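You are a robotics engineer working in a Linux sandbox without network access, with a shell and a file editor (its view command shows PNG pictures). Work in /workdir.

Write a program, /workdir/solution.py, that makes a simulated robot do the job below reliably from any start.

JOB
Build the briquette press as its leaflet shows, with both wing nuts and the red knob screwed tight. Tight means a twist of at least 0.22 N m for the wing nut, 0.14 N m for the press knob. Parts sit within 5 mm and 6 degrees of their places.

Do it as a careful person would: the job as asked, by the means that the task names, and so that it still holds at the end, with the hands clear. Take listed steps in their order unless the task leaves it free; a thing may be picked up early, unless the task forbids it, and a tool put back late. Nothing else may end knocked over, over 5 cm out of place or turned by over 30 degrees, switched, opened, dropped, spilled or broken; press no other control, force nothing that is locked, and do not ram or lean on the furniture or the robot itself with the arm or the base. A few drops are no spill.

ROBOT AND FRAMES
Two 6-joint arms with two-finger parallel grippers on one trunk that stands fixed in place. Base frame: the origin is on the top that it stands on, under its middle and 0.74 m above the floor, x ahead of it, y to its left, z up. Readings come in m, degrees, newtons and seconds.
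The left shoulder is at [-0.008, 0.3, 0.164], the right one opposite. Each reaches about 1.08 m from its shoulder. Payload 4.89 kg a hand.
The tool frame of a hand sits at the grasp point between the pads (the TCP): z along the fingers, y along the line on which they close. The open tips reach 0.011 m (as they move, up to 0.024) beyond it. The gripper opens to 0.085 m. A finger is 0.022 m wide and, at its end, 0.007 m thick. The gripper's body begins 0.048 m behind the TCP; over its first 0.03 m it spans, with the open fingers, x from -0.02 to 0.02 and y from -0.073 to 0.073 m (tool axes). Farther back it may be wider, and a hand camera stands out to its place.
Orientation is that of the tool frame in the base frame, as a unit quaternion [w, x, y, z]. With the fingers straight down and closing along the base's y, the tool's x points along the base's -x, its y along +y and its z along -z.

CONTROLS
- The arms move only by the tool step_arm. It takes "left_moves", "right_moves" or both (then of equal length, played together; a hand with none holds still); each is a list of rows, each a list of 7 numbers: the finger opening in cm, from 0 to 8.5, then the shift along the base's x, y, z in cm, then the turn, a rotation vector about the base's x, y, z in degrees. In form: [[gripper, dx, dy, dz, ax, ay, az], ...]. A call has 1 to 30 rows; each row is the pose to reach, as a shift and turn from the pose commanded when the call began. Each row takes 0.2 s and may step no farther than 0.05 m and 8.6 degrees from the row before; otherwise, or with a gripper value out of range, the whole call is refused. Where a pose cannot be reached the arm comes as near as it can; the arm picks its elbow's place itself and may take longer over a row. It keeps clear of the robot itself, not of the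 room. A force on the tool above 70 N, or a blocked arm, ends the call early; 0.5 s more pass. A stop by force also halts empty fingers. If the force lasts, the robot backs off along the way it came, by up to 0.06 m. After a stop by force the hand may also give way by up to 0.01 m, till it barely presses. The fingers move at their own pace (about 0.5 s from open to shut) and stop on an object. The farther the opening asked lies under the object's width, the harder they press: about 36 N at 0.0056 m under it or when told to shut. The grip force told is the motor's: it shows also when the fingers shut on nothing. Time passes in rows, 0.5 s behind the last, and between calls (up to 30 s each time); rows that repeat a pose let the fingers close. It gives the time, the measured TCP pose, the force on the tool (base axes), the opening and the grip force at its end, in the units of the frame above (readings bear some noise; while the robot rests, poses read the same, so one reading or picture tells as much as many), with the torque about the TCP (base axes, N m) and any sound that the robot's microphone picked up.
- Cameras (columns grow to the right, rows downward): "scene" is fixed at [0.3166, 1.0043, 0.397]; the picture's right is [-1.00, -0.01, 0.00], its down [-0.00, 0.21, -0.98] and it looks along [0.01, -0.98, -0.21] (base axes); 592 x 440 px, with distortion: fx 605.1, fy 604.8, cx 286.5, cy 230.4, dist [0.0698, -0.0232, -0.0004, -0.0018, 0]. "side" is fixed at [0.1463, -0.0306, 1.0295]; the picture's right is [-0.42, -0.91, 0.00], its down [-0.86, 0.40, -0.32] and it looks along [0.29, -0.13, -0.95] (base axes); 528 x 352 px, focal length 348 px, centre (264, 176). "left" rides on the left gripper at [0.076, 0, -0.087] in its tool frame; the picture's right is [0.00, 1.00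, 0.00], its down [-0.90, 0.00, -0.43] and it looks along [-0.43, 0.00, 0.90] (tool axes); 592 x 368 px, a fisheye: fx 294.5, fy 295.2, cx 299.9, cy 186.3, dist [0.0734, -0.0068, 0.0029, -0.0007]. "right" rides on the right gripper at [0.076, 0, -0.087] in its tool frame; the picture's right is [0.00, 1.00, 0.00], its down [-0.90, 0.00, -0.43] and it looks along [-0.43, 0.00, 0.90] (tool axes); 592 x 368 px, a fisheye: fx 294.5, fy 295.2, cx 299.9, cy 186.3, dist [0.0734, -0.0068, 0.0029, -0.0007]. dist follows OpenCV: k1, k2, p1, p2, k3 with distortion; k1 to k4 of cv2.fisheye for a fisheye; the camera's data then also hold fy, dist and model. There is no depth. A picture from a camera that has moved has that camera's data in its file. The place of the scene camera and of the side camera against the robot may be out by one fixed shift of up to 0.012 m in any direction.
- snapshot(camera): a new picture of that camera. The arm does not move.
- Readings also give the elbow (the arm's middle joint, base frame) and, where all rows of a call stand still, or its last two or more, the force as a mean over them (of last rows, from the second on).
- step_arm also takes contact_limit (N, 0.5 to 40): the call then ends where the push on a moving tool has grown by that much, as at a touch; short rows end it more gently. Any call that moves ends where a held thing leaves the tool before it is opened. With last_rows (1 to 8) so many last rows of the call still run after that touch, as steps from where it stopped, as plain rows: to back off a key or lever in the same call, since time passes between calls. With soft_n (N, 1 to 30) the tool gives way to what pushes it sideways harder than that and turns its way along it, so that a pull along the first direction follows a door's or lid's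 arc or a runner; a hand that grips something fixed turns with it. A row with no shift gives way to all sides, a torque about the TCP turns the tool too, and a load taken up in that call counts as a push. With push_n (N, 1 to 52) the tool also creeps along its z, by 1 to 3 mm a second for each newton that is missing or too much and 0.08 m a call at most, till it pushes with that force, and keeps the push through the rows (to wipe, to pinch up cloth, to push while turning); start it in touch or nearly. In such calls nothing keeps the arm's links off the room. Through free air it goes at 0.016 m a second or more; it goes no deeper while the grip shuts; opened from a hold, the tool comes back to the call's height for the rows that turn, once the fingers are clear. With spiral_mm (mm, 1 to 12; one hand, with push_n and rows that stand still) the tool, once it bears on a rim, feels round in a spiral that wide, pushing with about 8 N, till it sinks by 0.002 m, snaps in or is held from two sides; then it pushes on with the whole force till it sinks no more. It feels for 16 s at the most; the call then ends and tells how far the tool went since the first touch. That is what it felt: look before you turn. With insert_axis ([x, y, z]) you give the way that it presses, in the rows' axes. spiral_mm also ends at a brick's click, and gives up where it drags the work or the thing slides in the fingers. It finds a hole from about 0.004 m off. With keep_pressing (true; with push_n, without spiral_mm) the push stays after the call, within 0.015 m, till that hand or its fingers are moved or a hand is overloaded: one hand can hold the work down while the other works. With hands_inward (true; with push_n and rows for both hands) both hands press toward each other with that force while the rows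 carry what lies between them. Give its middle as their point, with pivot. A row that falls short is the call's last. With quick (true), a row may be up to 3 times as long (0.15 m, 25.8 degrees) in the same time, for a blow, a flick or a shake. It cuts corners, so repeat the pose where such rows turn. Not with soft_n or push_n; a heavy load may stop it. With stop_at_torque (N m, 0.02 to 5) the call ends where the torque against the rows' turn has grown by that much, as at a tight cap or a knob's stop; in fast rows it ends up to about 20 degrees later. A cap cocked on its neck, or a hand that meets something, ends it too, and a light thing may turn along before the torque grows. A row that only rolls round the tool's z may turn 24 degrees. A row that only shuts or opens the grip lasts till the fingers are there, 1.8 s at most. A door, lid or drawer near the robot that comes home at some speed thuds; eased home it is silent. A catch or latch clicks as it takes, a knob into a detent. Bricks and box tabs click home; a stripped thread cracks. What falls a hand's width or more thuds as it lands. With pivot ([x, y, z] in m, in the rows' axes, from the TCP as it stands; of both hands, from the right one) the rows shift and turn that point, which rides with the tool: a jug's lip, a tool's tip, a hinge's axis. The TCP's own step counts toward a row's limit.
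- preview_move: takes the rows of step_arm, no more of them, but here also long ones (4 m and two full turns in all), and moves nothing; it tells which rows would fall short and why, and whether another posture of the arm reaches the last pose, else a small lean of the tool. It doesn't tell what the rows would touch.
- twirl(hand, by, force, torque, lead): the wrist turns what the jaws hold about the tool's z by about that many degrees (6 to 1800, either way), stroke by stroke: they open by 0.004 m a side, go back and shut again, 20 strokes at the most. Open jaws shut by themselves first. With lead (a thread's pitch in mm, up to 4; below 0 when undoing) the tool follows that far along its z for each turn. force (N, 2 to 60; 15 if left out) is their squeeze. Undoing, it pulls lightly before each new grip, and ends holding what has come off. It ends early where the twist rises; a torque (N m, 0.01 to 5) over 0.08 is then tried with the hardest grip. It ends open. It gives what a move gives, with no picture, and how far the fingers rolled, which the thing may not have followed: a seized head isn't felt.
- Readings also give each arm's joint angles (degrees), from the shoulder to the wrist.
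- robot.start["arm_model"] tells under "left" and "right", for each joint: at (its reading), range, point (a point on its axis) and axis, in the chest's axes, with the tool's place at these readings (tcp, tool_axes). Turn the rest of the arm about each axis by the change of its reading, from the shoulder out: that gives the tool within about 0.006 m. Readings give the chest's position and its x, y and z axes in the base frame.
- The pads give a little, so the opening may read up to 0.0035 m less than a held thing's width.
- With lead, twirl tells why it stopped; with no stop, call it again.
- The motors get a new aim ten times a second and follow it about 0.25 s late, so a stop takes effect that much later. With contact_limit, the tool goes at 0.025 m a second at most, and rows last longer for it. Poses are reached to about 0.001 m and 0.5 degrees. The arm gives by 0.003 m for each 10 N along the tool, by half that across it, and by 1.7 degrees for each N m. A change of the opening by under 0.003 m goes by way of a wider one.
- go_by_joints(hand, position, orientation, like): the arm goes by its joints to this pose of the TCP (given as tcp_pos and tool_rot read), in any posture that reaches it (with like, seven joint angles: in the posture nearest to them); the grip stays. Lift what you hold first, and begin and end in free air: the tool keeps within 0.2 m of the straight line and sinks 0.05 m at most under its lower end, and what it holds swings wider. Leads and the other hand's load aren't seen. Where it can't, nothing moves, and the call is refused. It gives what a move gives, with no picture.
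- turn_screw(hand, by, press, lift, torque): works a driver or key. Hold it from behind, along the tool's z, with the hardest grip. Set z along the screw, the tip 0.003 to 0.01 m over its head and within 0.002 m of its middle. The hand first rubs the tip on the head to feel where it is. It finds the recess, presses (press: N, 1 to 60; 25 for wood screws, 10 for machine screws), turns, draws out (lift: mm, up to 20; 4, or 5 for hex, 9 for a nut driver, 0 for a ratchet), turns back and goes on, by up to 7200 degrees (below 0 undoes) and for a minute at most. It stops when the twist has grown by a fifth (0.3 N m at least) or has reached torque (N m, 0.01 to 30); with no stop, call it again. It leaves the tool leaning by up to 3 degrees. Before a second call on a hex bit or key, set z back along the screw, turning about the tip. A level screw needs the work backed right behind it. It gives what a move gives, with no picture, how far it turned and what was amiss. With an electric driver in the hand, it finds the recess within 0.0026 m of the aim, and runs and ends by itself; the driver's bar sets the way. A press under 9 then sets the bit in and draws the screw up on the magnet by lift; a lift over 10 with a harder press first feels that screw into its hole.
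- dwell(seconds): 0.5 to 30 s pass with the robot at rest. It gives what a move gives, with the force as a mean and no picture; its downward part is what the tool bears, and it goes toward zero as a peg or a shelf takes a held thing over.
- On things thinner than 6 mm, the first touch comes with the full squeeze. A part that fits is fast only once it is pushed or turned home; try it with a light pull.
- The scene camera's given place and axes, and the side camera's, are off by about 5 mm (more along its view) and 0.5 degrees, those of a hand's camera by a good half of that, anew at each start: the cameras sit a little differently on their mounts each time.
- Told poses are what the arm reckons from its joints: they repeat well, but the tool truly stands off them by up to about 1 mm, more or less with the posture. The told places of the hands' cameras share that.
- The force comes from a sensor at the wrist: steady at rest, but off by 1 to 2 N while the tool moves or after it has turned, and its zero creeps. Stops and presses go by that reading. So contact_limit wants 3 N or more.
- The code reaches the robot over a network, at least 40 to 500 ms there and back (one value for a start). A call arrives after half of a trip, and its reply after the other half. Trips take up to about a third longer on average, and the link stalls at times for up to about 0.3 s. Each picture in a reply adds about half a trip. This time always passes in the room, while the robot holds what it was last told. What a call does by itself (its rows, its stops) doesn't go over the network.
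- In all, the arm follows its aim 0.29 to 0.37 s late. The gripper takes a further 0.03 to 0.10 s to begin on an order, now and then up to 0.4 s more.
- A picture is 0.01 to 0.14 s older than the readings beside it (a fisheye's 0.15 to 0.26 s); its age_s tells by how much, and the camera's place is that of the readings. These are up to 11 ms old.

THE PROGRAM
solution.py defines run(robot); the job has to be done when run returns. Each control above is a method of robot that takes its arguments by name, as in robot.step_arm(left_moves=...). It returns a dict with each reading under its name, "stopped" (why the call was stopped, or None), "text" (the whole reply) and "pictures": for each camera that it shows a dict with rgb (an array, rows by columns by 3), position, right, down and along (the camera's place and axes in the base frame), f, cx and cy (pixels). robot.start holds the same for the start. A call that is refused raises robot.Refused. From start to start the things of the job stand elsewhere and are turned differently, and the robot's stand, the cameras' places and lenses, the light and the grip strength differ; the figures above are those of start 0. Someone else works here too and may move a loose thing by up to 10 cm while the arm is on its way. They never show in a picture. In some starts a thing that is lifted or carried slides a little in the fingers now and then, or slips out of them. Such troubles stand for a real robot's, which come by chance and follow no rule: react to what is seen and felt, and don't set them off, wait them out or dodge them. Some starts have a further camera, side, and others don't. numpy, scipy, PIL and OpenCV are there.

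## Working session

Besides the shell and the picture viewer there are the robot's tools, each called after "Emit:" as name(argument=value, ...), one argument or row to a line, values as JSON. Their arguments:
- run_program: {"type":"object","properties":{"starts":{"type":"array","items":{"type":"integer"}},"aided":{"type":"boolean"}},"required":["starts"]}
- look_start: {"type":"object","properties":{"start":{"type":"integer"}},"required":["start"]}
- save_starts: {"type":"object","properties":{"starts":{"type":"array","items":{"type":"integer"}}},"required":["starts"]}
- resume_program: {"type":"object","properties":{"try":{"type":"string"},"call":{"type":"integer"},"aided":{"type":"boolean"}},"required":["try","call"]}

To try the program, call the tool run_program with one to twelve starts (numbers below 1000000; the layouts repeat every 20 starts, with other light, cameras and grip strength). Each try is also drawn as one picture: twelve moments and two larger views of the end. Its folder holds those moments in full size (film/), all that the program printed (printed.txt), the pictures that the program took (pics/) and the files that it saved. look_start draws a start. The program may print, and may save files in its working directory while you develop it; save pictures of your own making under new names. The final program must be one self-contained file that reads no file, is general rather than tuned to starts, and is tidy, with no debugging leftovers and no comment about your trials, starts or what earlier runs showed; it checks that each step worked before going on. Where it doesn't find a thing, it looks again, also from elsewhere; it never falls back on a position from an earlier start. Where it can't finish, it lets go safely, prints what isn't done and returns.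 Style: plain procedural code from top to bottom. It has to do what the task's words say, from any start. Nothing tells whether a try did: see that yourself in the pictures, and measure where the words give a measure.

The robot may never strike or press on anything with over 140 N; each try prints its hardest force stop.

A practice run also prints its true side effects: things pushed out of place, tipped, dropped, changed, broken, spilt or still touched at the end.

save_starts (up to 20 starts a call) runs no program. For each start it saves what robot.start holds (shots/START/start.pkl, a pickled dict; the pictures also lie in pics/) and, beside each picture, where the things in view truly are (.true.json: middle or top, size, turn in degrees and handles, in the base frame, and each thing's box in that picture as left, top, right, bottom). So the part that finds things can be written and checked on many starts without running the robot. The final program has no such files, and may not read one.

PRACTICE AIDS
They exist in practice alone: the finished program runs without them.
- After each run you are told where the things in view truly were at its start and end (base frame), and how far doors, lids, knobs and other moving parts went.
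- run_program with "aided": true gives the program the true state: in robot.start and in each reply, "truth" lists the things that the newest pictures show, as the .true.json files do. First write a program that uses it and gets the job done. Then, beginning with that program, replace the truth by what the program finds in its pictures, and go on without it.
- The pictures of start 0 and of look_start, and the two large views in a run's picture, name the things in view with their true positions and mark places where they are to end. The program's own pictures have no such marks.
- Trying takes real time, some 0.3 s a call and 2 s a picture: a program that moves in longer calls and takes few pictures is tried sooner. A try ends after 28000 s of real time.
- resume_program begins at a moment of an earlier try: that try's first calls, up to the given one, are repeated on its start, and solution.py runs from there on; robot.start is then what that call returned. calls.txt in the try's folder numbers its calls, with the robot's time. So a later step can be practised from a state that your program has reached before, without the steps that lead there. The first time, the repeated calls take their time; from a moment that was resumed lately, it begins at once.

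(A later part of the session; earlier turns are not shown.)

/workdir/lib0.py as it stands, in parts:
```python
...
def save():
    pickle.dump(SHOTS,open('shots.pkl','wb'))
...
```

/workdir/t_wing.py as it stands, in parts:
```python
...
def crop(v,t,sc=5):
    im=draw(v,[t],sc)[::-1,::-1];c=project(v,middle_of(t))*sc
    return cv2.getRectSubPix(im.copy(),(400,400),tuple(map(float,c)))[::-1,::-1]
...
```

Emit:
run_program(
  starts=[1110,2000,2001,2002,2003,2004,2005,2006,2007,2008,2009,2010],
)

```text
start 1110: the program ran to its end; ended at 959 s after 510 calls; force stops 0; side effects: none; picture: runs/037_start1110/film.png
truly, at the start (base frame, m): press base middle [0.386, -0.161, 0.054], turned -97.0 degrees; core pin middle [0.503, 0.079, 0.055], turned -84.0 degrees; ejector disc middle [0.138, -0.079, 0.008], turned -121.0 degrees; press pipe middle [0.319, 0.175, 0.038], turned -96.0 degrees; hollow plunger middle [0.401, -0.357, 0.056], turned -99.0 degrees; core pin middle [0.507, 0.035, 0.055], turned -84.0 degrees; ejector disc middle [0.247, 0.078, 0.008], turned -59.0 degrees; press pipe middle [0.429, 0.022, 0.038], turned -104.0 degrees; hollow plunger middle [0.313, -0.45, 0.056], turned -98.0 degrees; core pin middle [0.512, -0.009, 0.055], turned -84.0 degrees; ejector disc middle [0.309, 0.043, 0.008], turned -75.0 degrees; press pipe middle [0.409, 0.13, 0.038], turned -108.0 degrees; hollow plunger middle [0.523, -0.424, 0.056], turned -89.0 degrees; guide plate middle [0.231, -0.15, 0.017], turned -99.0 degrees; press bar middle [0.503, -0.229, 0.016], turned -92.0 degrees; wing nut middle [0.169, -0.333, 0.013], turned -77.0 degrees
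truly, at the end (base frame, m): press base middle [0.386, -0.161, 0.054], turned -97.0 degrees; core pin middle [0.395, -0.098, 0.054], turned -86.0 degrees; press pipe middle [0.396, -0.097, 0.062], turned -126.0 degrees; hollow plunger middle [0.394, -0.096, 0.096], turned -95.0 degrees; core pin middle [0.386, -0.161, 0.054], turned -98.0 degrees; ejector disc middle [0.395, -0.097, 0.032], turned -85.0 degrees; press pipe middle [0.378, -0.224, 0.062], turned -104.0 degrees; hollow plunger middle [0.38, -0.225, 0.096], turned -25.0 degrees; core pin middle [0.378, -0.225, 0.054], turned -99.0 degrees; ejector disc middle [0.378, -0.224, 0.032], turned -81.0 degrees; press pipe middle [0.386, -0.161, 0.062], turned -137.0 degrees; hollow plunger middle [0.387, -0.16, 0.096], turned -94.0 degrees; guide plate middle [0.387, -0.161, 0.094], turned -97.0 degrees; press bar middle [0.387, -0.161, 0.156], turned -96.0 degrees; wing nut middle [0.401, -0.048, 0.112], turned -66.0 degrees; wing nut middle [0.372, -0.274, 0.112], turned -75.0 degrees
The press is built, with both wing nuts and the knob tight.

start 2000: the program ran to its end; ended at 1148 s after 506 calls; force stops 0; side effects: none; picture: runs/037_start2000/film.png
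truly, at the start (base frame, m): press base middle [0.405, -0.131, 0.054], turned -90.0 degrees; core pin middle [0.507, 0.168, 0.055], turned -93.0 degrees; ejector disc middle [0.251, 0.037, 0.008], turned -78.0 degrees; press pipe middle [0.328, 0.132, 0.038], turned -63.0 degrees; hollow plunger middle [0.493, -0.259, 0.056], turned -88.0 degrees; core pin middle [0.505, 0.124, 0.055], turned -93.0 degrees; ejector disc middle [0.144, 0.063, 0.008], turned -102.0 degrees; press pipe middle [0.4, 0.058, 0.038], turned -68.0 degrees; hollow plunger middle [0.42, -0.437, 0.056], turned -113.0 degrees; core pin middle [0.502, 0.08, 0.055], turned -93.0 degrees; ejector disc middle [0.329, 0.065, 0.008], turned -103.0 degrees; press pipe middle [0.432, 0.147, 0.038], turned -81.0 degrees; hollow plunger middle [0.493, -0.389, 0.056], turned -72.0 degrees; guide plate middle [0.231, -0.164, 0.017], turned -111.0 degrees; press bar middle [0.524, -0.069, 0.016], turned -100.0 degrees; wing nut middle [0.372, -0.325, 0.013], turned -32.0 degrees
truly, at the end (base frame, m): press base middle [0.405, -0.13, 0.054], turned -90.0 degrees; core pin middle [0.405, -0.066, 0.054], turned -103.0 degrees; ejector disc middle [0.405, -0.193, 0.032], turned -77.0 degrees; press pipe middle [0.405, -0.13, 0.062], turned -94.0 degrees; hollow plunger middle [0.404, -0.065, 0.096], turned -44.0 degrees; core pin middle [0.405, -0.13, 0.054], turned -110.0 degrees; ejector disc middle [0.405, -0.13, 0.032], turned -144.0 degrees; press pipe middle [0.405, -0.194, 0.062], turned -88.0 degrees; hollow plunger middle [0.406, -0.194, 0.096], turned -46.0 degrees; core pin middle [0.405, -0.194, 0.054], turned -105.0 degrees; ejector disc middle [0.406, -0.065, 0.032], turned -111.0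 degrees; press pipe middle [0.406, -0.065, 0.062], turned -93.0 degrees; hollow plunger middle [0.406, -0.129, 0.096], turned -73.0 degrees; guide plate middle [0.406, -0.129, 0.094], turned -90.0 degrees; press bar middle [0.406, -0.129, 0.156], turned -89.0 degrees; wing nut middle [0.405, -0.016, 0.112], turned 15.0 degrees
Trouble with a pipe: it left the fingers.
The press is built, with both wing nuts and the knob tight.

start 2001: the program ran to its end; ended at 992 s after 524 calls; force stops 0; side effects: none; picture: runs/037_start2001/film.png
truly, at the start (base frame, m): press base middle [0.386, -0.132, 0.054], turned -97.0 degrees; core pin middle [0.536, 0.097, 0.055], turned -110.0 degrees; ejector disc middle [0.273, 0.066, 0.008], turned -100.0 degrees; press pipe middle [0.332, 0.149, 0.038], turned -79.0 degrees; hollow plunger middle [0.501, -0.257, 0.056], turned -87.0 degrees; core pin middle [0.521, 0.055, 0.055], turned -110.0 degrees; ejector disc middle [0.215, 0.114, 0.008], turned -97.0 degrees; press pipe middle [0.43, 0.081, 0.038], turned -79.0 degrees; hollow plunger middle [0.33, -0.323, 0.056], turned -84.0 degrees; core pin middle [0.506, 0.014, 0.055], turned -110.0 degrees; ejector disc middle [0.34, 0.047, 0.008], turned -101.0 degrees; press pipe middle [0.425, 0.159, 0.038], turned -55.0 degrees; hollow plunger middle [0.408, -0.398, 0.056], turned -81.0 degrees; guide plate middle [0.257, -0.138, 0.017], turned -83.0 degrees; press bar middle [0.52, -0.131, 0.016], turned -95.0 degrees; wing nut middle [0.155, -0.315, 0.013], turned -48.0 degrees
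truly, at the end (base frame, m): press base middle [0.385, -0.132, 0.054], turned -97.0 degrees; core pin middle [0.393, -0.068, 0.054], turned -116.0 degrees; ejector disc middle [0.385, -0.133, 0.032], turned -127.0 degrees; press pipe middle [0.386, -0.132, 0.062], turned -116.0 degrees; hollow plunger middle [0.392, -0.068, 0.096], turned -130.0 degrees; core pin middle [0.386, -0.132, 0.054], turned -117.0 degrees; ejector disc middle [0.394, -0.068, 0.032], turned -146.0 degrees; press pipe middle [0.379, -0.196, 0.062], turned -108.0 degrees; hollow plunger middle [0.386, -0.132, 0.096], turned -110.0 degrees; core pin middle [0.379, -0.196, 0.054], turned -129.0 degrees; ejector disc middle [0.378, -0.196, 0.032], turned -152.0 degrees; press pipe middle [0.393, -0.069, 0.062], turned -80.0 degrees; hollow plunger middle [0.38, -0.196, 0.096], turned -41.0 degrees; guide plate middle [0.386, -0.133, 0.094], turned -96.0 degrees; press bar middle [0.386, -0.132, 0.156], turned -96.0 degrees; wing nut middle [0.372, -0.245, 0.112], turned -75.0 degrees
The press is built, with both wing nuts and the knob tight.

start 2002: the program ran to its end; ended at 1179 s after 537 calls; force stops 0; side effects: none; picture: runs/037_start2002/film.png
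truly, at the start (base frame, m): press base middle [0.373, -0.11, 0.054], turned -88.0 degrees; core pin middle [0.505, 0.152, 0.055], turned -90.0 degrees; ejector disc middle [0.177, 0.051, 0.008], turned -106.0 degrees; press pipe middle [0.352, 0.152, 0.038], turned -104.0 degrees; hollow plunger middle [0.323, -0.286, 0.056], turned -92.0 degrees; core pin middle [0.505, 0.108, 0.055], turned -90.0 degrees; ejector disc middle [0.231, 0.163, 0.008], turned -60.0 degrees; press pipe middle [0.498, -0.009, 0.038], turned -77.0 degrees; hollow plunger middle [0.347, -0.446, 0.056], turned -72.0 degrees; core pin middle [0.505, 0.064, 0.055], turned -90.0 degrees; ejector disc middle [0.424, 0.064, 0.008], turned -94.0 degrees; press pipe middle [0.418, 0.126, 0.038], turned -95.0 degrees; hollow plunger middle [0.382, -0.299, 0.056], turned -108.0 degrees; guide plate middle [0.227, -0.125, 0.017], turned -89.0 degrees; press bar middle [0.513, -0.177, 0.016], turned -79.0 degrees; wing nut middle [0.26, -0.335, 0.013], turned -61.0 degrees
truly, at the end (base frame, m): press base middle [0.373, -0.11, 0.054], turned -88.0 degrees; core pin middle [0.371, -0.046, 0.054], turned -104.0 degrees; press pipe middle [0.371, -0.045, 0.062], turned -133.0 degrees; hollow plunger middle [0.374, -0.111, 0.096], turned -80.0 degrees; core pin middle [0.373, -0.11, 0.054], turned -97.0 degrees; press pipe middle [0.376, -0.175, 0.062], turned -88.0 degrees; hollow plunger middle [0.378, -0.175, 0.096], turned -32.0 degrees; core pin middle [0.377, -0.175, 0.054], turned -109.0 degrees; ejector disc middle [0.376, -0.175, 0.032], turned -120.0 degrees; press pipe middle [0.375, -0.11, 0.062], turned -112.0 degrees; hollow plunger middle [0.37, -0.046, 0.096], turned -145.0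 degrees; guide plate middle [0.374, -0.11, 0.094], turned -88.0 degrees; press bar middle [0.374, -0.111, 0.156], turned -86.0 degrees; wing nut middle [0.378, -0.224, 0.112], turned -65.0 degrees; wing nut middle [0.369, 0.004, 0.112], turned -68.0 degrees; press knob middle [0.374, -0.111, 0.18], turned 124.0 degrees
Trouble with a pin: it left the fingers.
Trouble with a disc: the fingers did not close on it.
The press is built, with both wing nuts and the knob tight.

start 2003: the program ran to its end; ended at 937 s after 481 calls; force stops 0; side effects: none; picture: runs/037_start2003/film.png
truly, at the start (base frame, m): press base middle [0.379, -0.154, 0.054], turned -96.0 degrees; core pin middle [0.512, 0.094, 0.055], turned -91.0 degrees; ejector disc middle [0.137, -0.02, 0.008], turned -69.0 degrees; press pipe middle [0.348, 0.135, 0.038], turned -71.0 degrees; hollow plunger middle [0.5, -0.298, 0.056], turned -92.0 degrees; core pin middle [0.511, 0.05, 0.055], turned -91.0 degrees; ejector disc middle [0.159, 0.116, 0.008], turned -122.0 degrees; press pipe middle [0.422, 0.05, 0.038], turned -64.0 degrees; hollow plunger middle [0.393, -0.441, 0.056], turned -90.0 degrees; core pin middle [0.51, 0.006, 0.055], turned -91.0 degrees; ejector disc middle [0.313, 0.051, 0.008], turned -89.0 degrees; press pipe middle [0.45, 0.17, 0.038], turned -75.0 degrees; hollow plunger middle [0.457, -0.363, 0.056], turned -90.0 degrees; guide plate middle [0.226, -0.158, 0.017], turned -84.0 degrees; press bar middle [0.515, -0.17, 0.016], turned -109.0 degrees; wing nut middle [0.221, -0.34, 0.013], turned -77.0 degrees
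truly, at the end (base frame, m): press base middle [0.379, -0.154, 0.054], turned -96.0 degrees; core pin middle [0.386, -0.091, 0.054], turned -96.0 degrees; ejector disc middle [0.379, -0.154, 0.032], turned -111.0 degrees; press pipe middle [0.38, -0.155, 0.062], turned -107.0 degrees; hollow plunger middle [0.384, -0.09, 0.096], turned -139.0 degrees; core pin middle [0.379, -0.154, 0.054], turned -106.0 degrees; ejector disc middle [0.386, -0.091, 0.032], turned -162.0 degrees; press pipe middle [0.373, -0.218, 0.062], turned -93.0 degrees; hollow plunger middle [0.374, -0.219, 0.096], turned -52.0 degrees; core pin middle [0.373, -0.218, 0.054], turned -107.0 degrees; ejector disc middle [0.372, -0.218, 0.032], turned -97.0 degrees; press pipe middle [0.386, -0.09, 0.062], turned -95.0 degrees; hollow plunger middle [0.379, -0.154, 0.096], turned -97.0 degrees; guide plate middle [0.379, -0.154, 0.094], turned -96.0 degrees; press bar middle [0.379, -0.154, 0.156], turned -94.0 degrees; wing nut middle [0.391, -0.041, 0.112], turned -72.0 degrees
The press is built, with both wing nuts and the knob tight.

start 2004: the program ran to its end; ended at 980 s after 508 calls; force stops 0; side effects: none; picture: runs/037_start2004/film.png
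truly, at the start (base frame, m): press base middle [0.385, -0.164, 0.054], turned -101.0 degrees; core pin middle [0.536, 0.173, 0.055], turned -96.0 degrees; ejector disc middle [0.226, 0.053, 0.008], turned -69.0 degrees; press pipe middle [0.353, 0.17, 0.038], turned -81.0 degrees; hollow plunger middle [0.441, -0.358, 0.056], turned -83.0 degrees; core pin middle [0.531, 0.13, 0.055], turned -96.0 degrees; ejector disc middle [0.287, 0.188, 0.008], turned -68.0 degrees; press pipe middle [0.393, 0.064, 0.038], turned -64.0 degrees; hollow plunger middle [0.386, -0.455, 0.056], turned -100.0 degrees; core pin middle [0.526, 0.086, 0.055], turned -96.0 degrees; ejector disc middle [0.317, 0.063, 0.008], turned -72.0 degrees; press pipe middle [0.425, 0.168, 0.038], turned -84.0 degrees; hollow plunger middle [0.453, -0.445, 0.056], turned -113.0 degrees; guide plate middle [0.222, -0.129, 0.017], turned -79.0 degrees; press bar middle [0.505, -0.067, 0.016], turned -92.0 degrees; wing nut middle [0.282, -0.345, 0.013], turned -45.0 degrees
truly, at the end (base frame, m): press base middle [0.385, -0.164, 0.054], turned -101.0 degrees; core pin middle [0.397, -0.101, 0.054], turned -111.0 degrees; ejector disc middle [0.385, -0.164, 0.032], turned -99.0 degrees; press pipe middle [0.385, -0.164, 0.062], turned -120.0 degrees; hollow plunger middle [0.396, -0.1, 0.096], turned -165.0 degrees; core pin middle [0.385, -0.164, 0.054], turned -111.0 degrees; ejector disc middle [0.397, -0.101, 0.032], turned -112.0 degrees; press pipe middle [0.372, -0.226, 0.062], turned -87.0 degrees; hollow plunger middle [0.373, -0.228, 0.096], turned -61.0 degrees; core pin middle [0.373, -0.227, 0.054], turned -121.0 degrees; ejector disc middle [0.373, -0.227, 0.032], turned -106.0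 degrees; press pipe middle [0.397, -0.1, 0.062], turned -120.0 degrees; hollow plunger middle [0.385, -0.163, 0.096], turned -114.0 degrees; guide plate middle [0.386, -0.164, 0.094], turned -101.0 degrees; press bar middle [0.385, -0.164, 0.156], turned -101.0 degrees; wing nut middle [0.406, -0.052, 0.112], turned -66.0 degrees
Trouble with a disc: a part is not where it was seen before.
The press is built, with both wing nuts and the knob tight.

start 2005: the program ran to its end; ended at 1250 s after 521 calls; force stops 0; side effects: none; picture: runs/037_start2005/film.png
truly, at the start (base frame, m): press base middle [0.38, -0.155, 0.054], turned -84.0 degrees; core pin middle [0.498, 0.105, 0.055], turned -103.0 degrees; ejector disc middle [0.161, 0.003, 0.008], turned -54.0 degrees; press pipe middle [0.311, 0.162, 0.038], turned -93.0 degrees; hollow plunger middle [0.396, -0.343, 0.056], turned -87.0 degrees; core pin middle [0.489, 0.062, 0.055], turned -103.0 degrees; ejector disc middle [0.188, 0.132, 0.008], turned -110.0 degrees; press pipe middle [0.402, 0.066, 0.038], turned -98.0 degrees; hollow plunger middle [0.403, -0.428, 0.056], turned -79.0 degrees; core pin middle [0.479, 0.019, 0.055], turned -103.0 degrees; ejector disc middle [0.247, 0.072, 0.008], turned -98.0 degrees; press pipe middle [0.392, 0.131, 0.038], turned -75.0 degrees; hollow plunger middle [0.509, -0.436, 0.056], turned -62.0 degrees; guide plate middle [0.262, -0.13, 0.017], turned -88.0 degrees; press bar middle [0.501, -0.229, 0.016], turned -75.0 degrees; wing nut middle [0.22, -0.345, 0.013], turned -47.0 degrees
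truly, at the end (base frame, m): press base middle [0.38, -0.155, 0.054], turned -84.0 degrees; core pin middle [0.373, -0.091, 0.054], turned -119.0 degrees; ejector disc middle [0.386, -0.219, 0.032], turned -67.0 degrees; press pipe middle [0.373, -0.09, 0.062], turned -119.0 degrees; hollow plunger middle [0.372, -0.09, 0.096], turned -78.0 degrees; core pin middle [0.379, -0.155, 0.054], turned -114.0 degrees; ejector disc middle [0.374, -0.091, 0.032], turned -146.0 degrees; press pipe middle [0.387, -0.219, 0.062], turned -123.0 degrees; hollow plunger middle [0.38, -0.155, 0.096], turned -63.0 degrees; core pin middle [0.387, -0.219, 0.054], turned -125.0 degrees; ejector disc middle [0.38, -0.155, 0.032], turned -134.0 degrees; press pipe middle [0.381, -0.155, 0.062], turned -100.0 degrees; hollow plunger middle [0.388, -0.219, 0.096], turned -20.0 degrees; guide plate middle [0.38, -0.154, 0.094], turned -84.0 degrees; press bar middle [0.379, -0.155, 0.156], turned -83.0 degrees; wing nut middle [0.368, -0.042, 0.112], turned -71.0 degrees
Trouble with a nut: the fingers did not close on it.
The press is built, with both wing nuts and the knob tight.

start 2006: the program ran to its end; ended at 974 s after 475 calls; force stops 0; side effects: none; picture: runs/037_start2006/film.png
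truly, at the start (base frame, m): press base middle [0.403, -0.129, 0.054], turned -92.0 degrees; core pin middle [0.527, 0.143, 0.055], turned -96.0 degrees; ejector disc middle [0.262, 0.054, 0.008], turned -79.0 degrees; press pipe middle [0.348, 0.166, 0.038], turned -74.0 degrees; hollow plunger middle [0.315, -0.318, 0.056], turned -101.0 degrees; core pin middle [0.522, 0.099, 0.055], turned -96.0 degrees; ejector disc middle [0.187, 0.143, 0.008], turned -72.0 degrees; press pipe middle [0.391, 0.083, 0.038], turned -71.0 degrees; hollow plunger middle [0.429, -0.418, 0.056], turned -73.0 degrees; core pin middle [0.517, 0.055, 0.055], turned -96.0 degrees; ejector disc middle [0.329, 0.071, 0.008], turned -93.0 degrees; press pipe middle [0.446, 0.153, 0.038], turned -84.0 degrees; hollow plunger middle [0.414, -0.324, 0.056], turned -75.0 degrees; guide plate middle [0.246, -0.12, 0.017], turned -87.0 degrees; press bar middle [0.523, -0.159, 0.016], turned -87.0 degrees; wing nut middle [0.18, -0.282, 0.013], turned -71.0 degrees
truly, at the end (base frame, m): press base middle [0.403, -0.13, 0.054], turned -92.0 degrees; core pin middle [0.405, -0.065, 0.054], turned -106.0 degrees; ejector disc middle [0.403, -0.13, 0.032], turned -90.0 degrees; press pipe middle [0.405, -0.065, 0.062], turned -98.0 degrees; hollow plunger middle [0.404, -0.13, 0.096], turned -83.0 degrees; core pin middle [0.403, -0.13, 0.054], turned -112.0 degrees; ejector disc middle [0.406, -0.065, 0.032], turned -103.0 degrees; press pipe middle [0.401, -0.193, 0.062], turned -74.0 degrees; hollow plunger middle [0.403, -0.193, 0.096], turned 28.0 degrees; core pin middle [0.401, -0.193, 0.054], turned -112.0 degrees; ejector disc middle [0.401, -0.193, 0.032], turned -153.0 degrees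; press pipe middle [0.403, -0.129, 0.062], turned -107.0 degrees; hollow plunger middle [0.404, -0.064, 0.096], turned -72.0 degrees; guide plate middle [0.403, -0.129, 0.094], turned -92.0 degrees; press bar middle [0.403, -0.129, 0.156], turned 89.0 degrees; wing nut middle [0.406, -0.016, 0.112], turned -68.0 degrees
The press is built, with both wing nuts and the knob tight.

start 2007: the program ran to its end; ended at 1112 s after 492 calls; force stops 0; side effects: none; picture: runs/037_start2007/film.png
truly, at the start (base frame, m): press base middle [0.372, -0.109, 0.054], turned -90.0 degrees; core pin middle [0.532, 0.155, 0.055], turned -99.0 degrees; ejector disc middle [0.169, -0.063, 0.008], turned -127.0 degrees; press pipe middle [0.324, 0.138, 0.038], turned -114.0 degrees; hollow plunger middle [0.482, -0.3, 0.056], turned -81.0 degrees; core pin middle [0.525, 0.112, 0.055], turned -99.0 degrees; ejector disc middle [0.129, 0.079, 0.008], turned -106.0 degrees; press pipe middle [0.413, 0.089, 0.038], turned -85.0 degrees; hollow plunger middle [0.504, -0.448, 0.056], turned -60.0 degrees; core pin middle [0.517, 0.068, 0.055], turned -99.0 degrees; ejector disc middle [0.277, 0.023, 0.008], turned -113.0 degrees; press pipe middle [0.43, 0.155, 0.038], turned -89.0 degrees; hollow plunger middle [0.394, -0.443, 0.056], turned -114.0 degrees; guide plate middle [0.257, -0.155, 0.017], turned -92.0 degrees; press bar middle [0.515, -0.089, 0.016], turned -80.0 degrees; wing nut middle [0.154, -0.28, 0.013], turned -63.0 degrees
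truly, at the end (base frame, m): press base middle [0.372, -0.109, 0.054], turned -90.0 degrees; core pin middle [0.373, -0.045, 0.054], turned -101.0 degrees; ejector disc middle [0.372, -0.11, 0.032], turned -155.0 degrees; press pipe middle [0.373, -0.109, 0.062], turned -145.0 degrees; hollow plunger middle [0.374, -0.045, 0.096], turned -125.0 degrees; core pin middle [0.372, -0.11, 0.054], turned -110.0 degrees; ejector disc middle [0.374, -0.046, 0.032], turned -135.0 degrees; press pipe middle [0.372, -0.173, 0.062], turned -115.0 degrees; hollow plunger middle [0.372, -0.173, 0.096], turned -41.0 degrees; core pin middle [0.372, -0.174, 0.054], turned -110.0 degrees; ejector disc middle [0.371, -0.173, 0.032], turned -101.0 degrees; press pipe middle [0.373, -0.045, 0.062], turned -100.0 degrees; hollow plunger middle [0.372, -0.109, 0.096], turned -94.0 degrees; guide plate middle [0.373, -0.109, 0.094], turned -90.0 degrees; press bar middle [0.373, -0.109, 0.156], turned -92.0 degrees; wing nut middle [0.373, 0.005, 0.112], turned -59.0 degrees
The press is built, with both wing nuts and the knob tight.

start 2008: the program ran to its end; ended at 1124 s after 537 calls; force stops 0; side effects: none; picture: runs/037_start2008/film.png
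truly, at the start (base frame, m): press base middle [0.396, -0.152, 0.054], turned -88.0 degrees; core pin middle [0.491, 0.159, 0.055], turned -97.0 degrees; ejector disc middle [0.267, 0.067, 0.008], turned -88.0 degrees; press pipe middle [0.314, 0.133, 0.038], turned -78.0 degrees; hollow plunger middle [0.475, -0.33, 0.056], turned -116.0 degrees; core pin middle [0.485, 0.115, 0.055], turned -97.0 degrees; ejector disc middle [0.132, 0.06, 0.008], turned -97.0 degrees; press pipe middle [0.499, -0.014, 0.038], turned -86.0 degrees; hollow plunger middle [0.438, -0.439, 0.056], turned -97.0 degrees; core pin middle [0.48, 0.072, 0.055], turned -97.0 degrees; ejector disc middle [0.354, 0.061, 0.008], turned -55.0 degrees; press pipe middle [0.415, 0.13, 0.038], turned -89.0 degrees; hollow plunger middle [0.41, -0.381, 0.056], turned -99.0 degrees; guide plate middle [0.227, -0.137, 0.017], turned -88.0 degrees; press bar middle [0.517, -0.199, 0.016], turned -94.0 degrees; wing nut middle [0.147, -0.302, 0.013], turned -29.0 degrees
truly, at the end (base frame, m): press base middle [0.395, -0.152, 0.054], turned -88.0 degrees; core pin middle [0.393, -0.088, 0.054], turned -107.0 degrees; ejector disc middle [0.395, -0.152, 0.032], turned -123.0 degrees; press pipe middle [0.393, -0.088, 0.062], turned -98.0 degrees; hollow plunger middle [0.392, -0.088, 0.096], turned -64.0 degrees; core pin middle [0.395, -0.152, 0.054], turned -118.0 degrees; ejector disc middle [0.394, -0.088, 0.032], turned -135.0 degrees; press pipe middle [0.397, -0.216, 0.062], turned -107.0 degrees; hollow plunger middle [0.399, -0.216, 0.096], turned -83.0 degrees; core pin middle [0.397, -0.216, 0.054], turned -119.0 degrees; ejector disc middle [0.396, -0.216, 0.032], turned -73.0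 degrees; press pipe middle [0.396, -0.152, 0.062], turned -117.0 degrees; hollow plunger middle [0.395, -0.152, 0.096], turned -77.0 degrees; guide plate middle [0.396, -0.152, 0.094], turned -88.0 degrees; press bar middle [0.394, -0.152, 0.156], turned 93.0 degrees; wing nut middle [0.399, -0.266, 0.112], turned -19.0 degrees
Trouble with a disc: the fingers did not close on it.
Trouble with a pipe: it left the fingers.
The press is built, with both wing nuts and the knob tight.

start 2009: the program ran to its end; ended at 1002 s after 481 calls; force stops 0; side effects: none; picture: runs/037_start2009/film.png
truly, at the start (base frame, m): press base middle [0.376, -0.12, 0.054], turned -97.0 degrees; core pin middle [0.49, 0.107, 0.055], turned -87.0 degrees; ejector disc middle [0.229, 0.079, 0.008], turned -104.0 degrees; press pipe middle [0.333, 0.142, 0.038], turned -107.0 degrees; hollow plunger middle [0.475, -0.332, 0.056], turned -55.0 degrees; core pin middle [0.492, 0.063, 0.055], turned -87.0 degrees; ejector disc middle [0.166, 0.051, 0.008], turned -80.0 degrees; press pipe middle [0.409, 0.065, 0.038], turned -86.0 degrees; hollow plunger middle [0.342, -0.311, 0.056], turned -115.0 degrees; core pin middle [0.495, 0.019, 0.055], turned -87.0 degrees; ejector disc middle [0.348, 0.077, 0.008], turned -97.0 degrees; press pipe middle [0.418, 0.135, 0.038], turned -103.0 degrees; hollow plunger middle [0.399, -0.298, 0.056], turned -89.0 degrees; guide plate middle [0.216, -0.137, 0.017], turned -74.0 degrees; press bar middle [0.497, -0.146, 0.016], turned -98.0 degrees; wing nut middle [0.204, -0.323, 0.013], turned -46.0 degrees
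truly, at the end (base frame, m): press base middle [0.375, -0.12, 0.054], turned -97.0 degrees; core pin middle [0.383, -0.056, 0.054], turned -96.0 degrees; ejector disc middle [0.368, -0.184, 0.032], turned -122.0 degrees; press pipe middle [0.383, -0.056, 0.062], turned -134.0 degrees; hollow plunger middle [0.368, -0.184, 0.096], turned -53.0 degrees; core pin middle [0.375, -0.12, 0.054], turned -97.0 degrees; ejector disc middle [0.375, -0.119, 0.032], turned -119.0 degrees; press pipe middle [0.368, -0.184, 0.062], turned -103.0 degrees; hollow plunger middle [0.383, -0.056, 0.096], turned -84.0 degrees; core pin middle [0.368, -0.183, 0.054], turned -97.0 degrees; press pipe middle [0.375, -0.12, 0.062], turned -120.0 degrees; hollow plunger middle [0.376, -0.119, 0.096], turned -76.0 degrees; guide plate middle [0.375, -0.121, 0.094], turned -97.0 degrees; press bar middle [0.375, -0.12, 0.156], turned -98.0 degrees; wing nut middle [0.362, -0.233, 0.112], turned -62.0 degrees; wing nut middle [0.389, -0.007, 0.112], turned -34.0 degrees
The press is built, with both wing nuts and the knob tight.

start 2010: the program ran to its end; ended at 923 s after 510 calls; force stops 0; side effects: none; picture: runs/037_start2010/film.png
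truly, at the start (base frame, m): press base middle [0.386, -0.161, 0.054], turned -97.0 degrees; core pin middle [0.503, 0.079, 0.055], turned -84.0 degrees; ejector disc middle [0.138, -0.079, 0.008], turned -121.0 degrees; press pipe middle [0.319, 0.175, 0.038], turned -96.0 degrees; hollow plunger middle [0.401, -0.357, 0.056], turned -99.0 degrees; core pin middle [0.507, 0.035, 0.055], turned -84.0 degrees; ejector disc middle [0.247, 0.078, 0.008], turned -59.0 degrees; press pipe middle [0.429, 0.022, 0.038], turned -104.0 degrees; hollow plunger middle [0.313, -0.45, 0.056], turned -98.0 degrees; core pin middle [0.512, -0.009, 0.055], turned -84.0 degrees; ejector disc middle [0.309, 0.043, 0.008], turned -75.0 degrees; press pipe middle [0.409, 0.13, 0.038], turned -108.0 degrees; hollow plunger middle [0.523, -0.424, 0.056], turned -89.0 degrees; guide plate middle [0.231, -0.15, 0.017], turned -99.0 degrees; press bar middle [0.503, -0.229, 0.016], turned -92.0 degrees; wing nut middle [0.169, -0.333, 0.013], turned -77.0 degrees
truly, at the end (base frame, m): press base middle [0.386, -0.161, 0.054], turned -97.0 degrees; core pin middle [0.394, -0.098, 0.054], turned -89.0 degrees; press pipe middle [0.395, -0.097, 0.062], turned -130.0 degrees; hollow plunger middle [0.393, -0.097, 0.096], turned -101.0 degrees; core pin middle [0.386, -0.161, 0.054], turned -97.0 degrees; ejector disc middle [0.394, -0.098, 0.032], turned -86.0 degrees; press pipe middle [0.378, -0.224, 0.062], turned -101.0 degrees; hollow plunger middle [0.38, -0.225, 0.096], turned -24.0 degrees; core pin middle [0.378, -0.225, 0.054], turned -84.0 degrees; ejector disc middle [0.378, -0.225, 0.032], turned -72.0 degrees; press pipe middle [0.386, -0.161, 0.062], turned -136.0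 degrees; hollow plunger middle [0.387, -0.162, 0.096], turned -97.0 degrees; guide plate middle [0.386, -0.16, 0.094], turned -97.0 degrees; press bar middle [0.387, -0.161, 0.156], turned -96.0 degrees; wing nut middle [0.4, -0.048, 0.112], turned -74.0 degrees; wing nut middle [0.372, -0.274, 0.112], turned -72.0 degrees
The press is built, with both wing nuts and the knob tight.
```

View /workdir/runs/037_start2005/film.png

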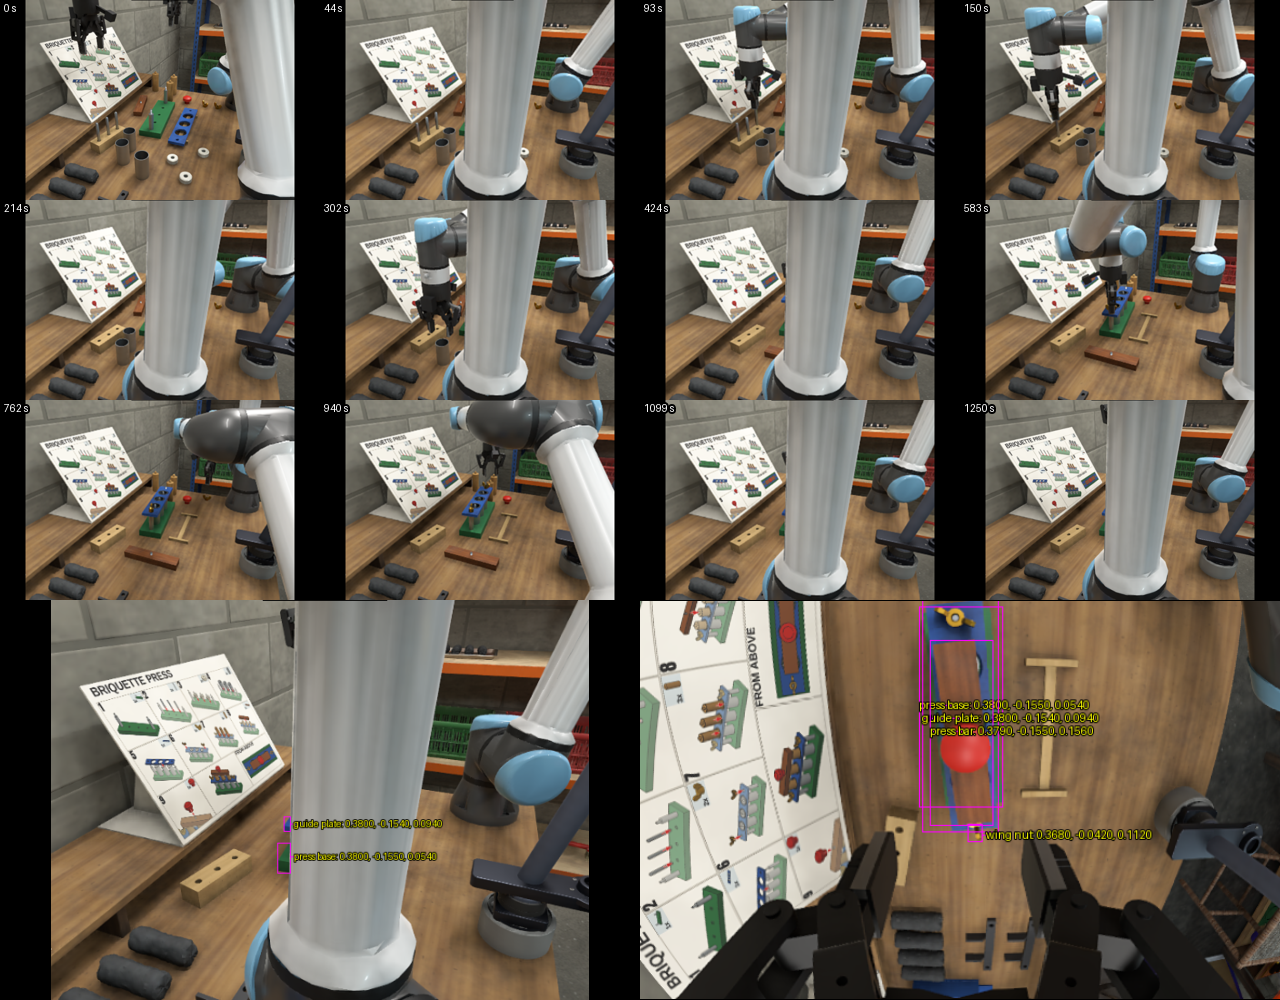

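```bash
cd /workdir; ls runs/037_start2005 runs/037_start2005/film; ls runs/037_start2005/pics | tail -5; tail -30 runs/037_start2005/calls.txt | cut -c1-260; cat t_end.py
```

```text
runs/037_start2005:
calls.txt
film
film.png
pics
printed.txt
solution.py

runs/037_start2005/film:
00_0s.png
01_44s.png
02_93s.png
03_150s.png
04_214s.png
05_302s.png
06_424s.png
07_583s.png
08_762s.png
09_940s.png
10_1099s.png
11_1250s.png
516_right.png
518_right.json
518_right.png
578_right.json
578_right.png
492 1178.2 s step_arm
493 1181.0 s step_arm
494 1183.4 s step_arm
495 1186.8 s step_arm
496 1188.4 s step_arm
497 1191.2 s step_arm
498 1193.4 s step_arm
499 1196.7 s step_arm
500 1198.4 s step_arm
501 1201.1 s step_arm
502 1203.4 s step_arm
503 1208.5 s step_arm
504 1210.0 s step_arm
505 1212.8 s step_arm
506 1215.0 s step_arm
507 1220.1 s step_arm
508 1221.7 s step_arm
509 1224.4 s step_arm
510 1226.6 s step_arm
511 1231.5 s step_arm
512 1233.3 s step_arm
513 1236.2 s step_arm
514 1237.8 s step_arm
515 1239.4 s step_arm
516 1241.0 s step_arm
517 1242.5 s step_arm
518 1244.5 s step_arm
519 1246.6 s step_arm
520 1247.0 s snapshot
521 1249.6 s step_arm
import pickle,glob,sys,numpy as np
for run in sum((sorted(glob.glob(f'runs/{a}*')) for a in sys.argv[1:]),[]):
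    try:L,C=pickle.load(open(run+'/log.pkl','rb'))
    except Exception: continue
    T=L[-1]['truth'];o={}
    for t in T:o.setdefault(t['name'].split()[-1],[]).append(t)
    bar=[l for l in open(run+'/log.txt') if '  bar [' in l]
    tw=[eval(l[l.index('[',3):l.rindex(']')+1]) for l in open(run+'/log.txt') if 'tighten True' in l]
    print(run[5:],{k:max(t.get('tilt',0) for t in v) for k,v in o.items() if max(t.get('tilt',0) for t in v)},'bar yaw',[float(b.split(']')[1].split()[-1]) for b in bar[:1]+bar[-2:]],'knob z',[t['centre'][2] for t in o.get('knob',[])],'tw',[x[-2:] for x in tw])
```

```bash
cd /workdir; cat > t_ends.py <<'E'
import sys,glob
from PIL import Image,ImageDraw
runs=sorted(glob.glob(f'runs/{sys.argv[1]}_*'))
W,H=480,300
S=Image.new('RGB',(W*3,H*((len(runs)+2)//3)))
for i,r in enumerate(runs):
    im=Image.open(r+'/film.png').convert('RGB').crop((640,600,1280,1000)).resize((W,H))
    ImageDraw.Draw(im).text((W-90,H-14),r.split('_')[1],fill=(255,255,255))
    S.paste(im,(i%3*W,i//3*H))
S.save(f'v/ends_{sys.argv[1]}.png')
E
python t_ends.py 037
```

```text
(no output)
```

View /workdir/v/ends_037.png

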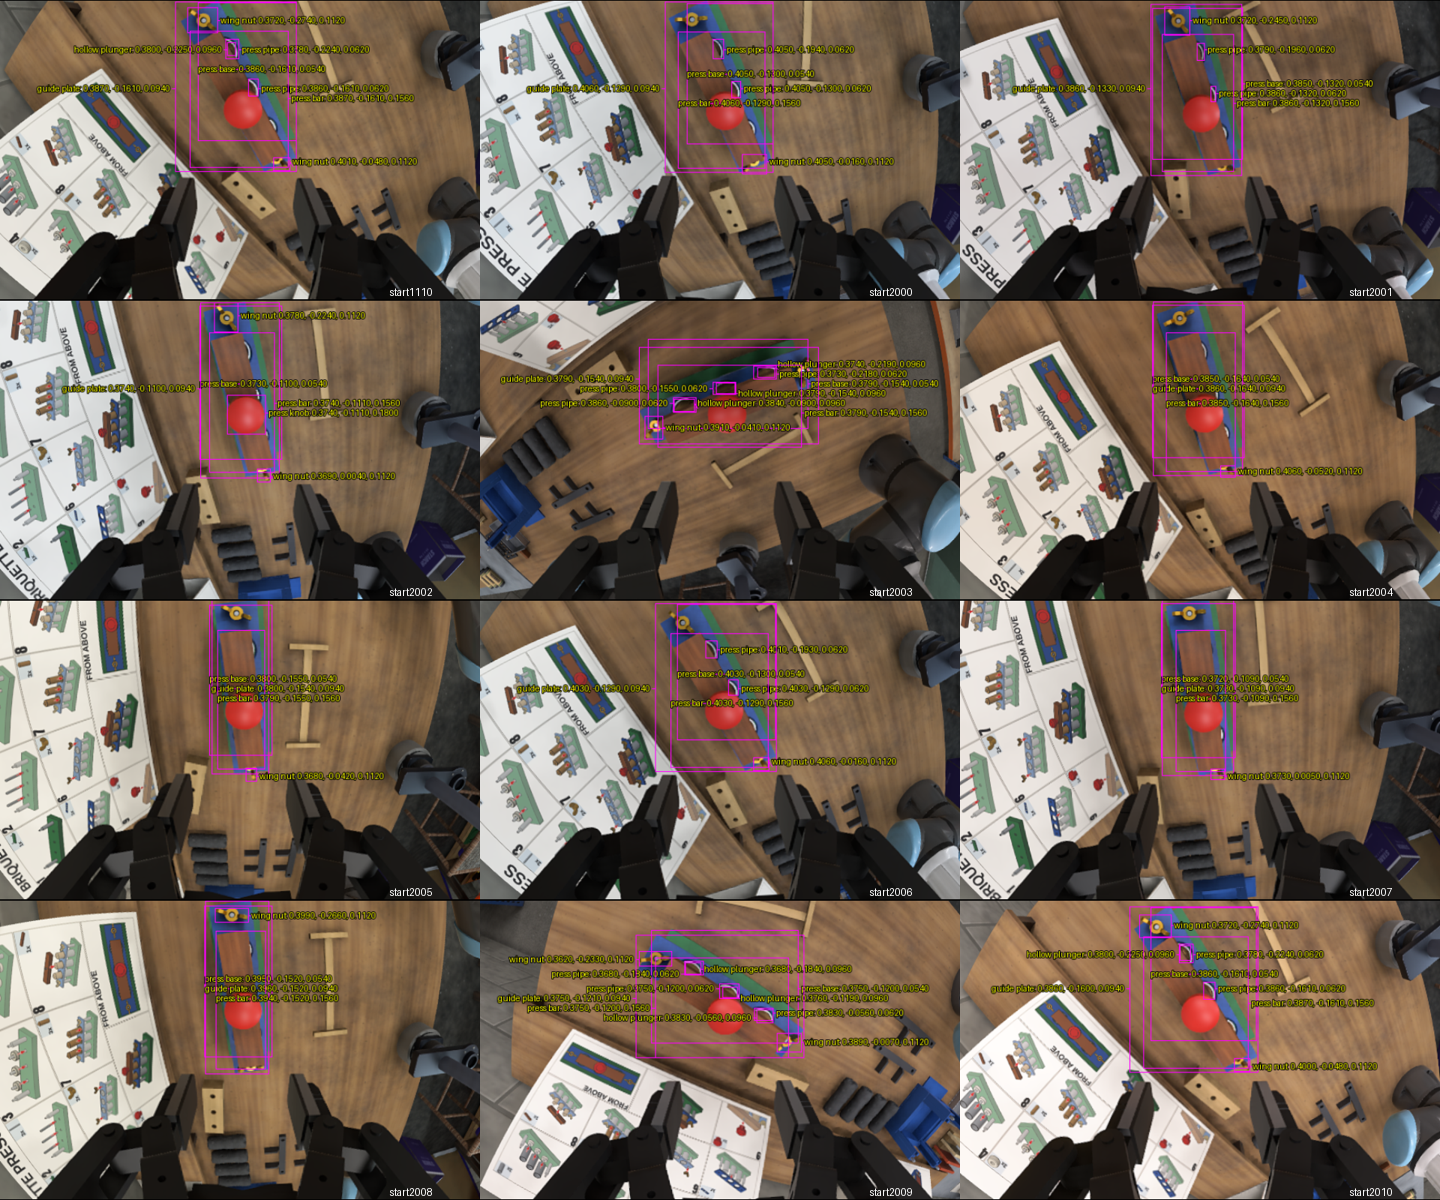

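View /workdir/runs/037_start2003/film.png

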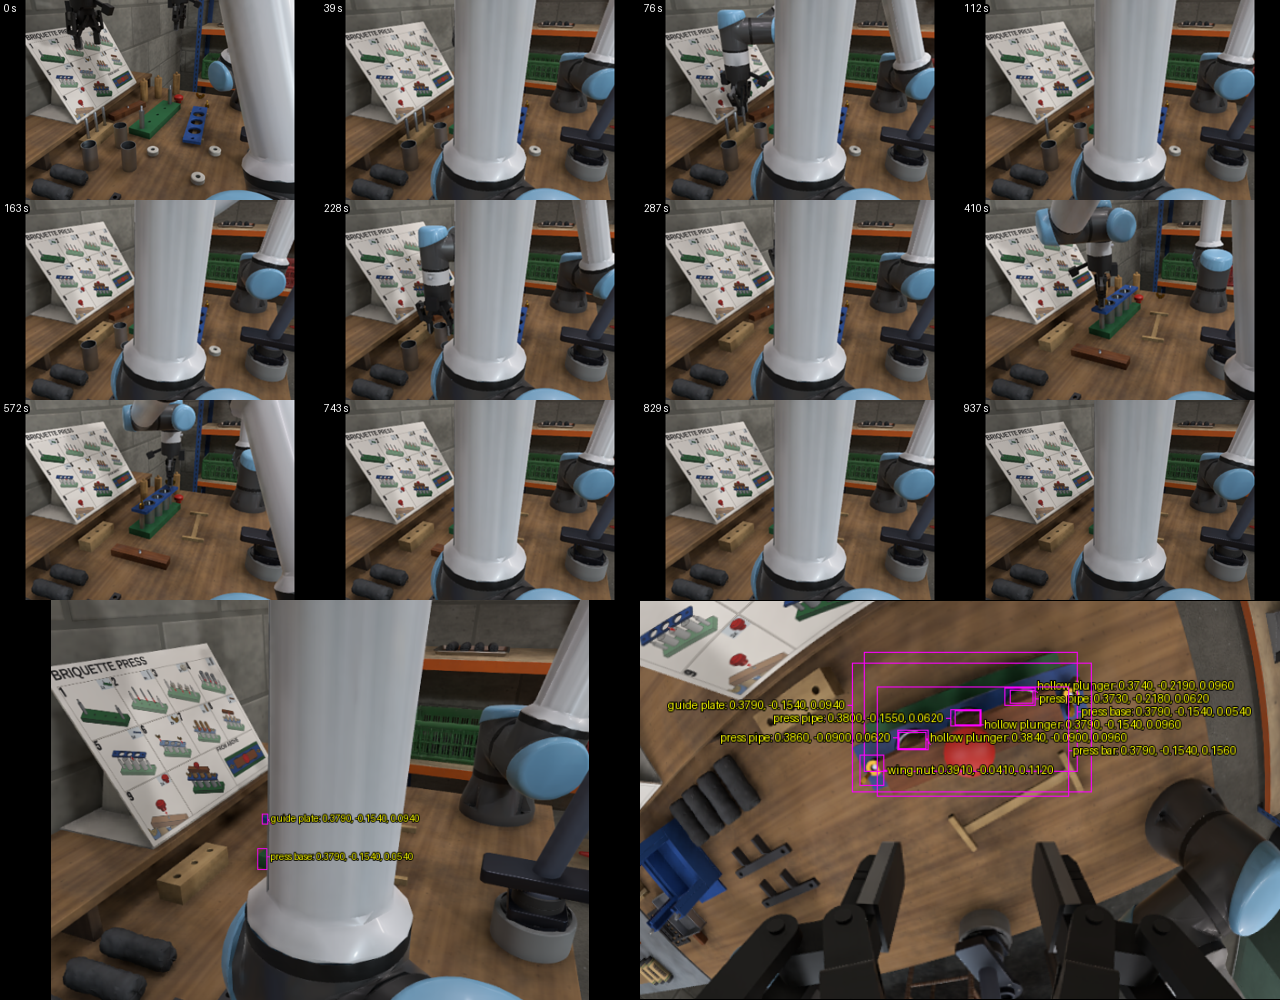

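```bash
cd /workdir; ls runs/037_start2003/pics | sort -n | tail -12; ls runs/037_start2003/pics | grep left | sort -n | tail -4;  tail -4 runs/037_start2003/calls.txt; ls runs/037_start2003/pics | wc -l
```

```text
457_right.json
457_right.png
461_right.json
461_right.png
466_right.json
466_right.png
470_right.json
470_right.png
472_right.json
472_right.png
533_right.json
533_right.png
402_left.json
402_left.png
408_left.json
408_left.png
478 933.3 s step_arm
479 935.1 s step_arm
480 935.2 s snapshot
481 937.1 s step_arm
152
```

```bash
cd /workdir; cat > t_lasts.py <<'E'
import sys,glob,os
from PIL import Image,ImageDraw
runs=sorted(glob.glob(f'runs/{sys.argv[1]}_*'))
W,H=480,300
S=Image.new('RGB',(W*3,H*((len(runs)+2)//3)))
for i,r in enumerate(runs):
    p=max(glob.glob(r+'/pics/*.png'),key=lambda p:int(os.path.basename(p).split('_')[0]))
    im=Image.open(p).convert('RGB').resize((W,H))
    ImageDraw.Draw(im).text((W-90,H-14),r.split('_')[1],fill=(255,255,255))
    S.paste(im,(i%3*W,i//3*H))
S.save(f'v/lasts_{sys.argv[1]}.png')
E
python t_lasts.py 037
```

```text
(no output)
```

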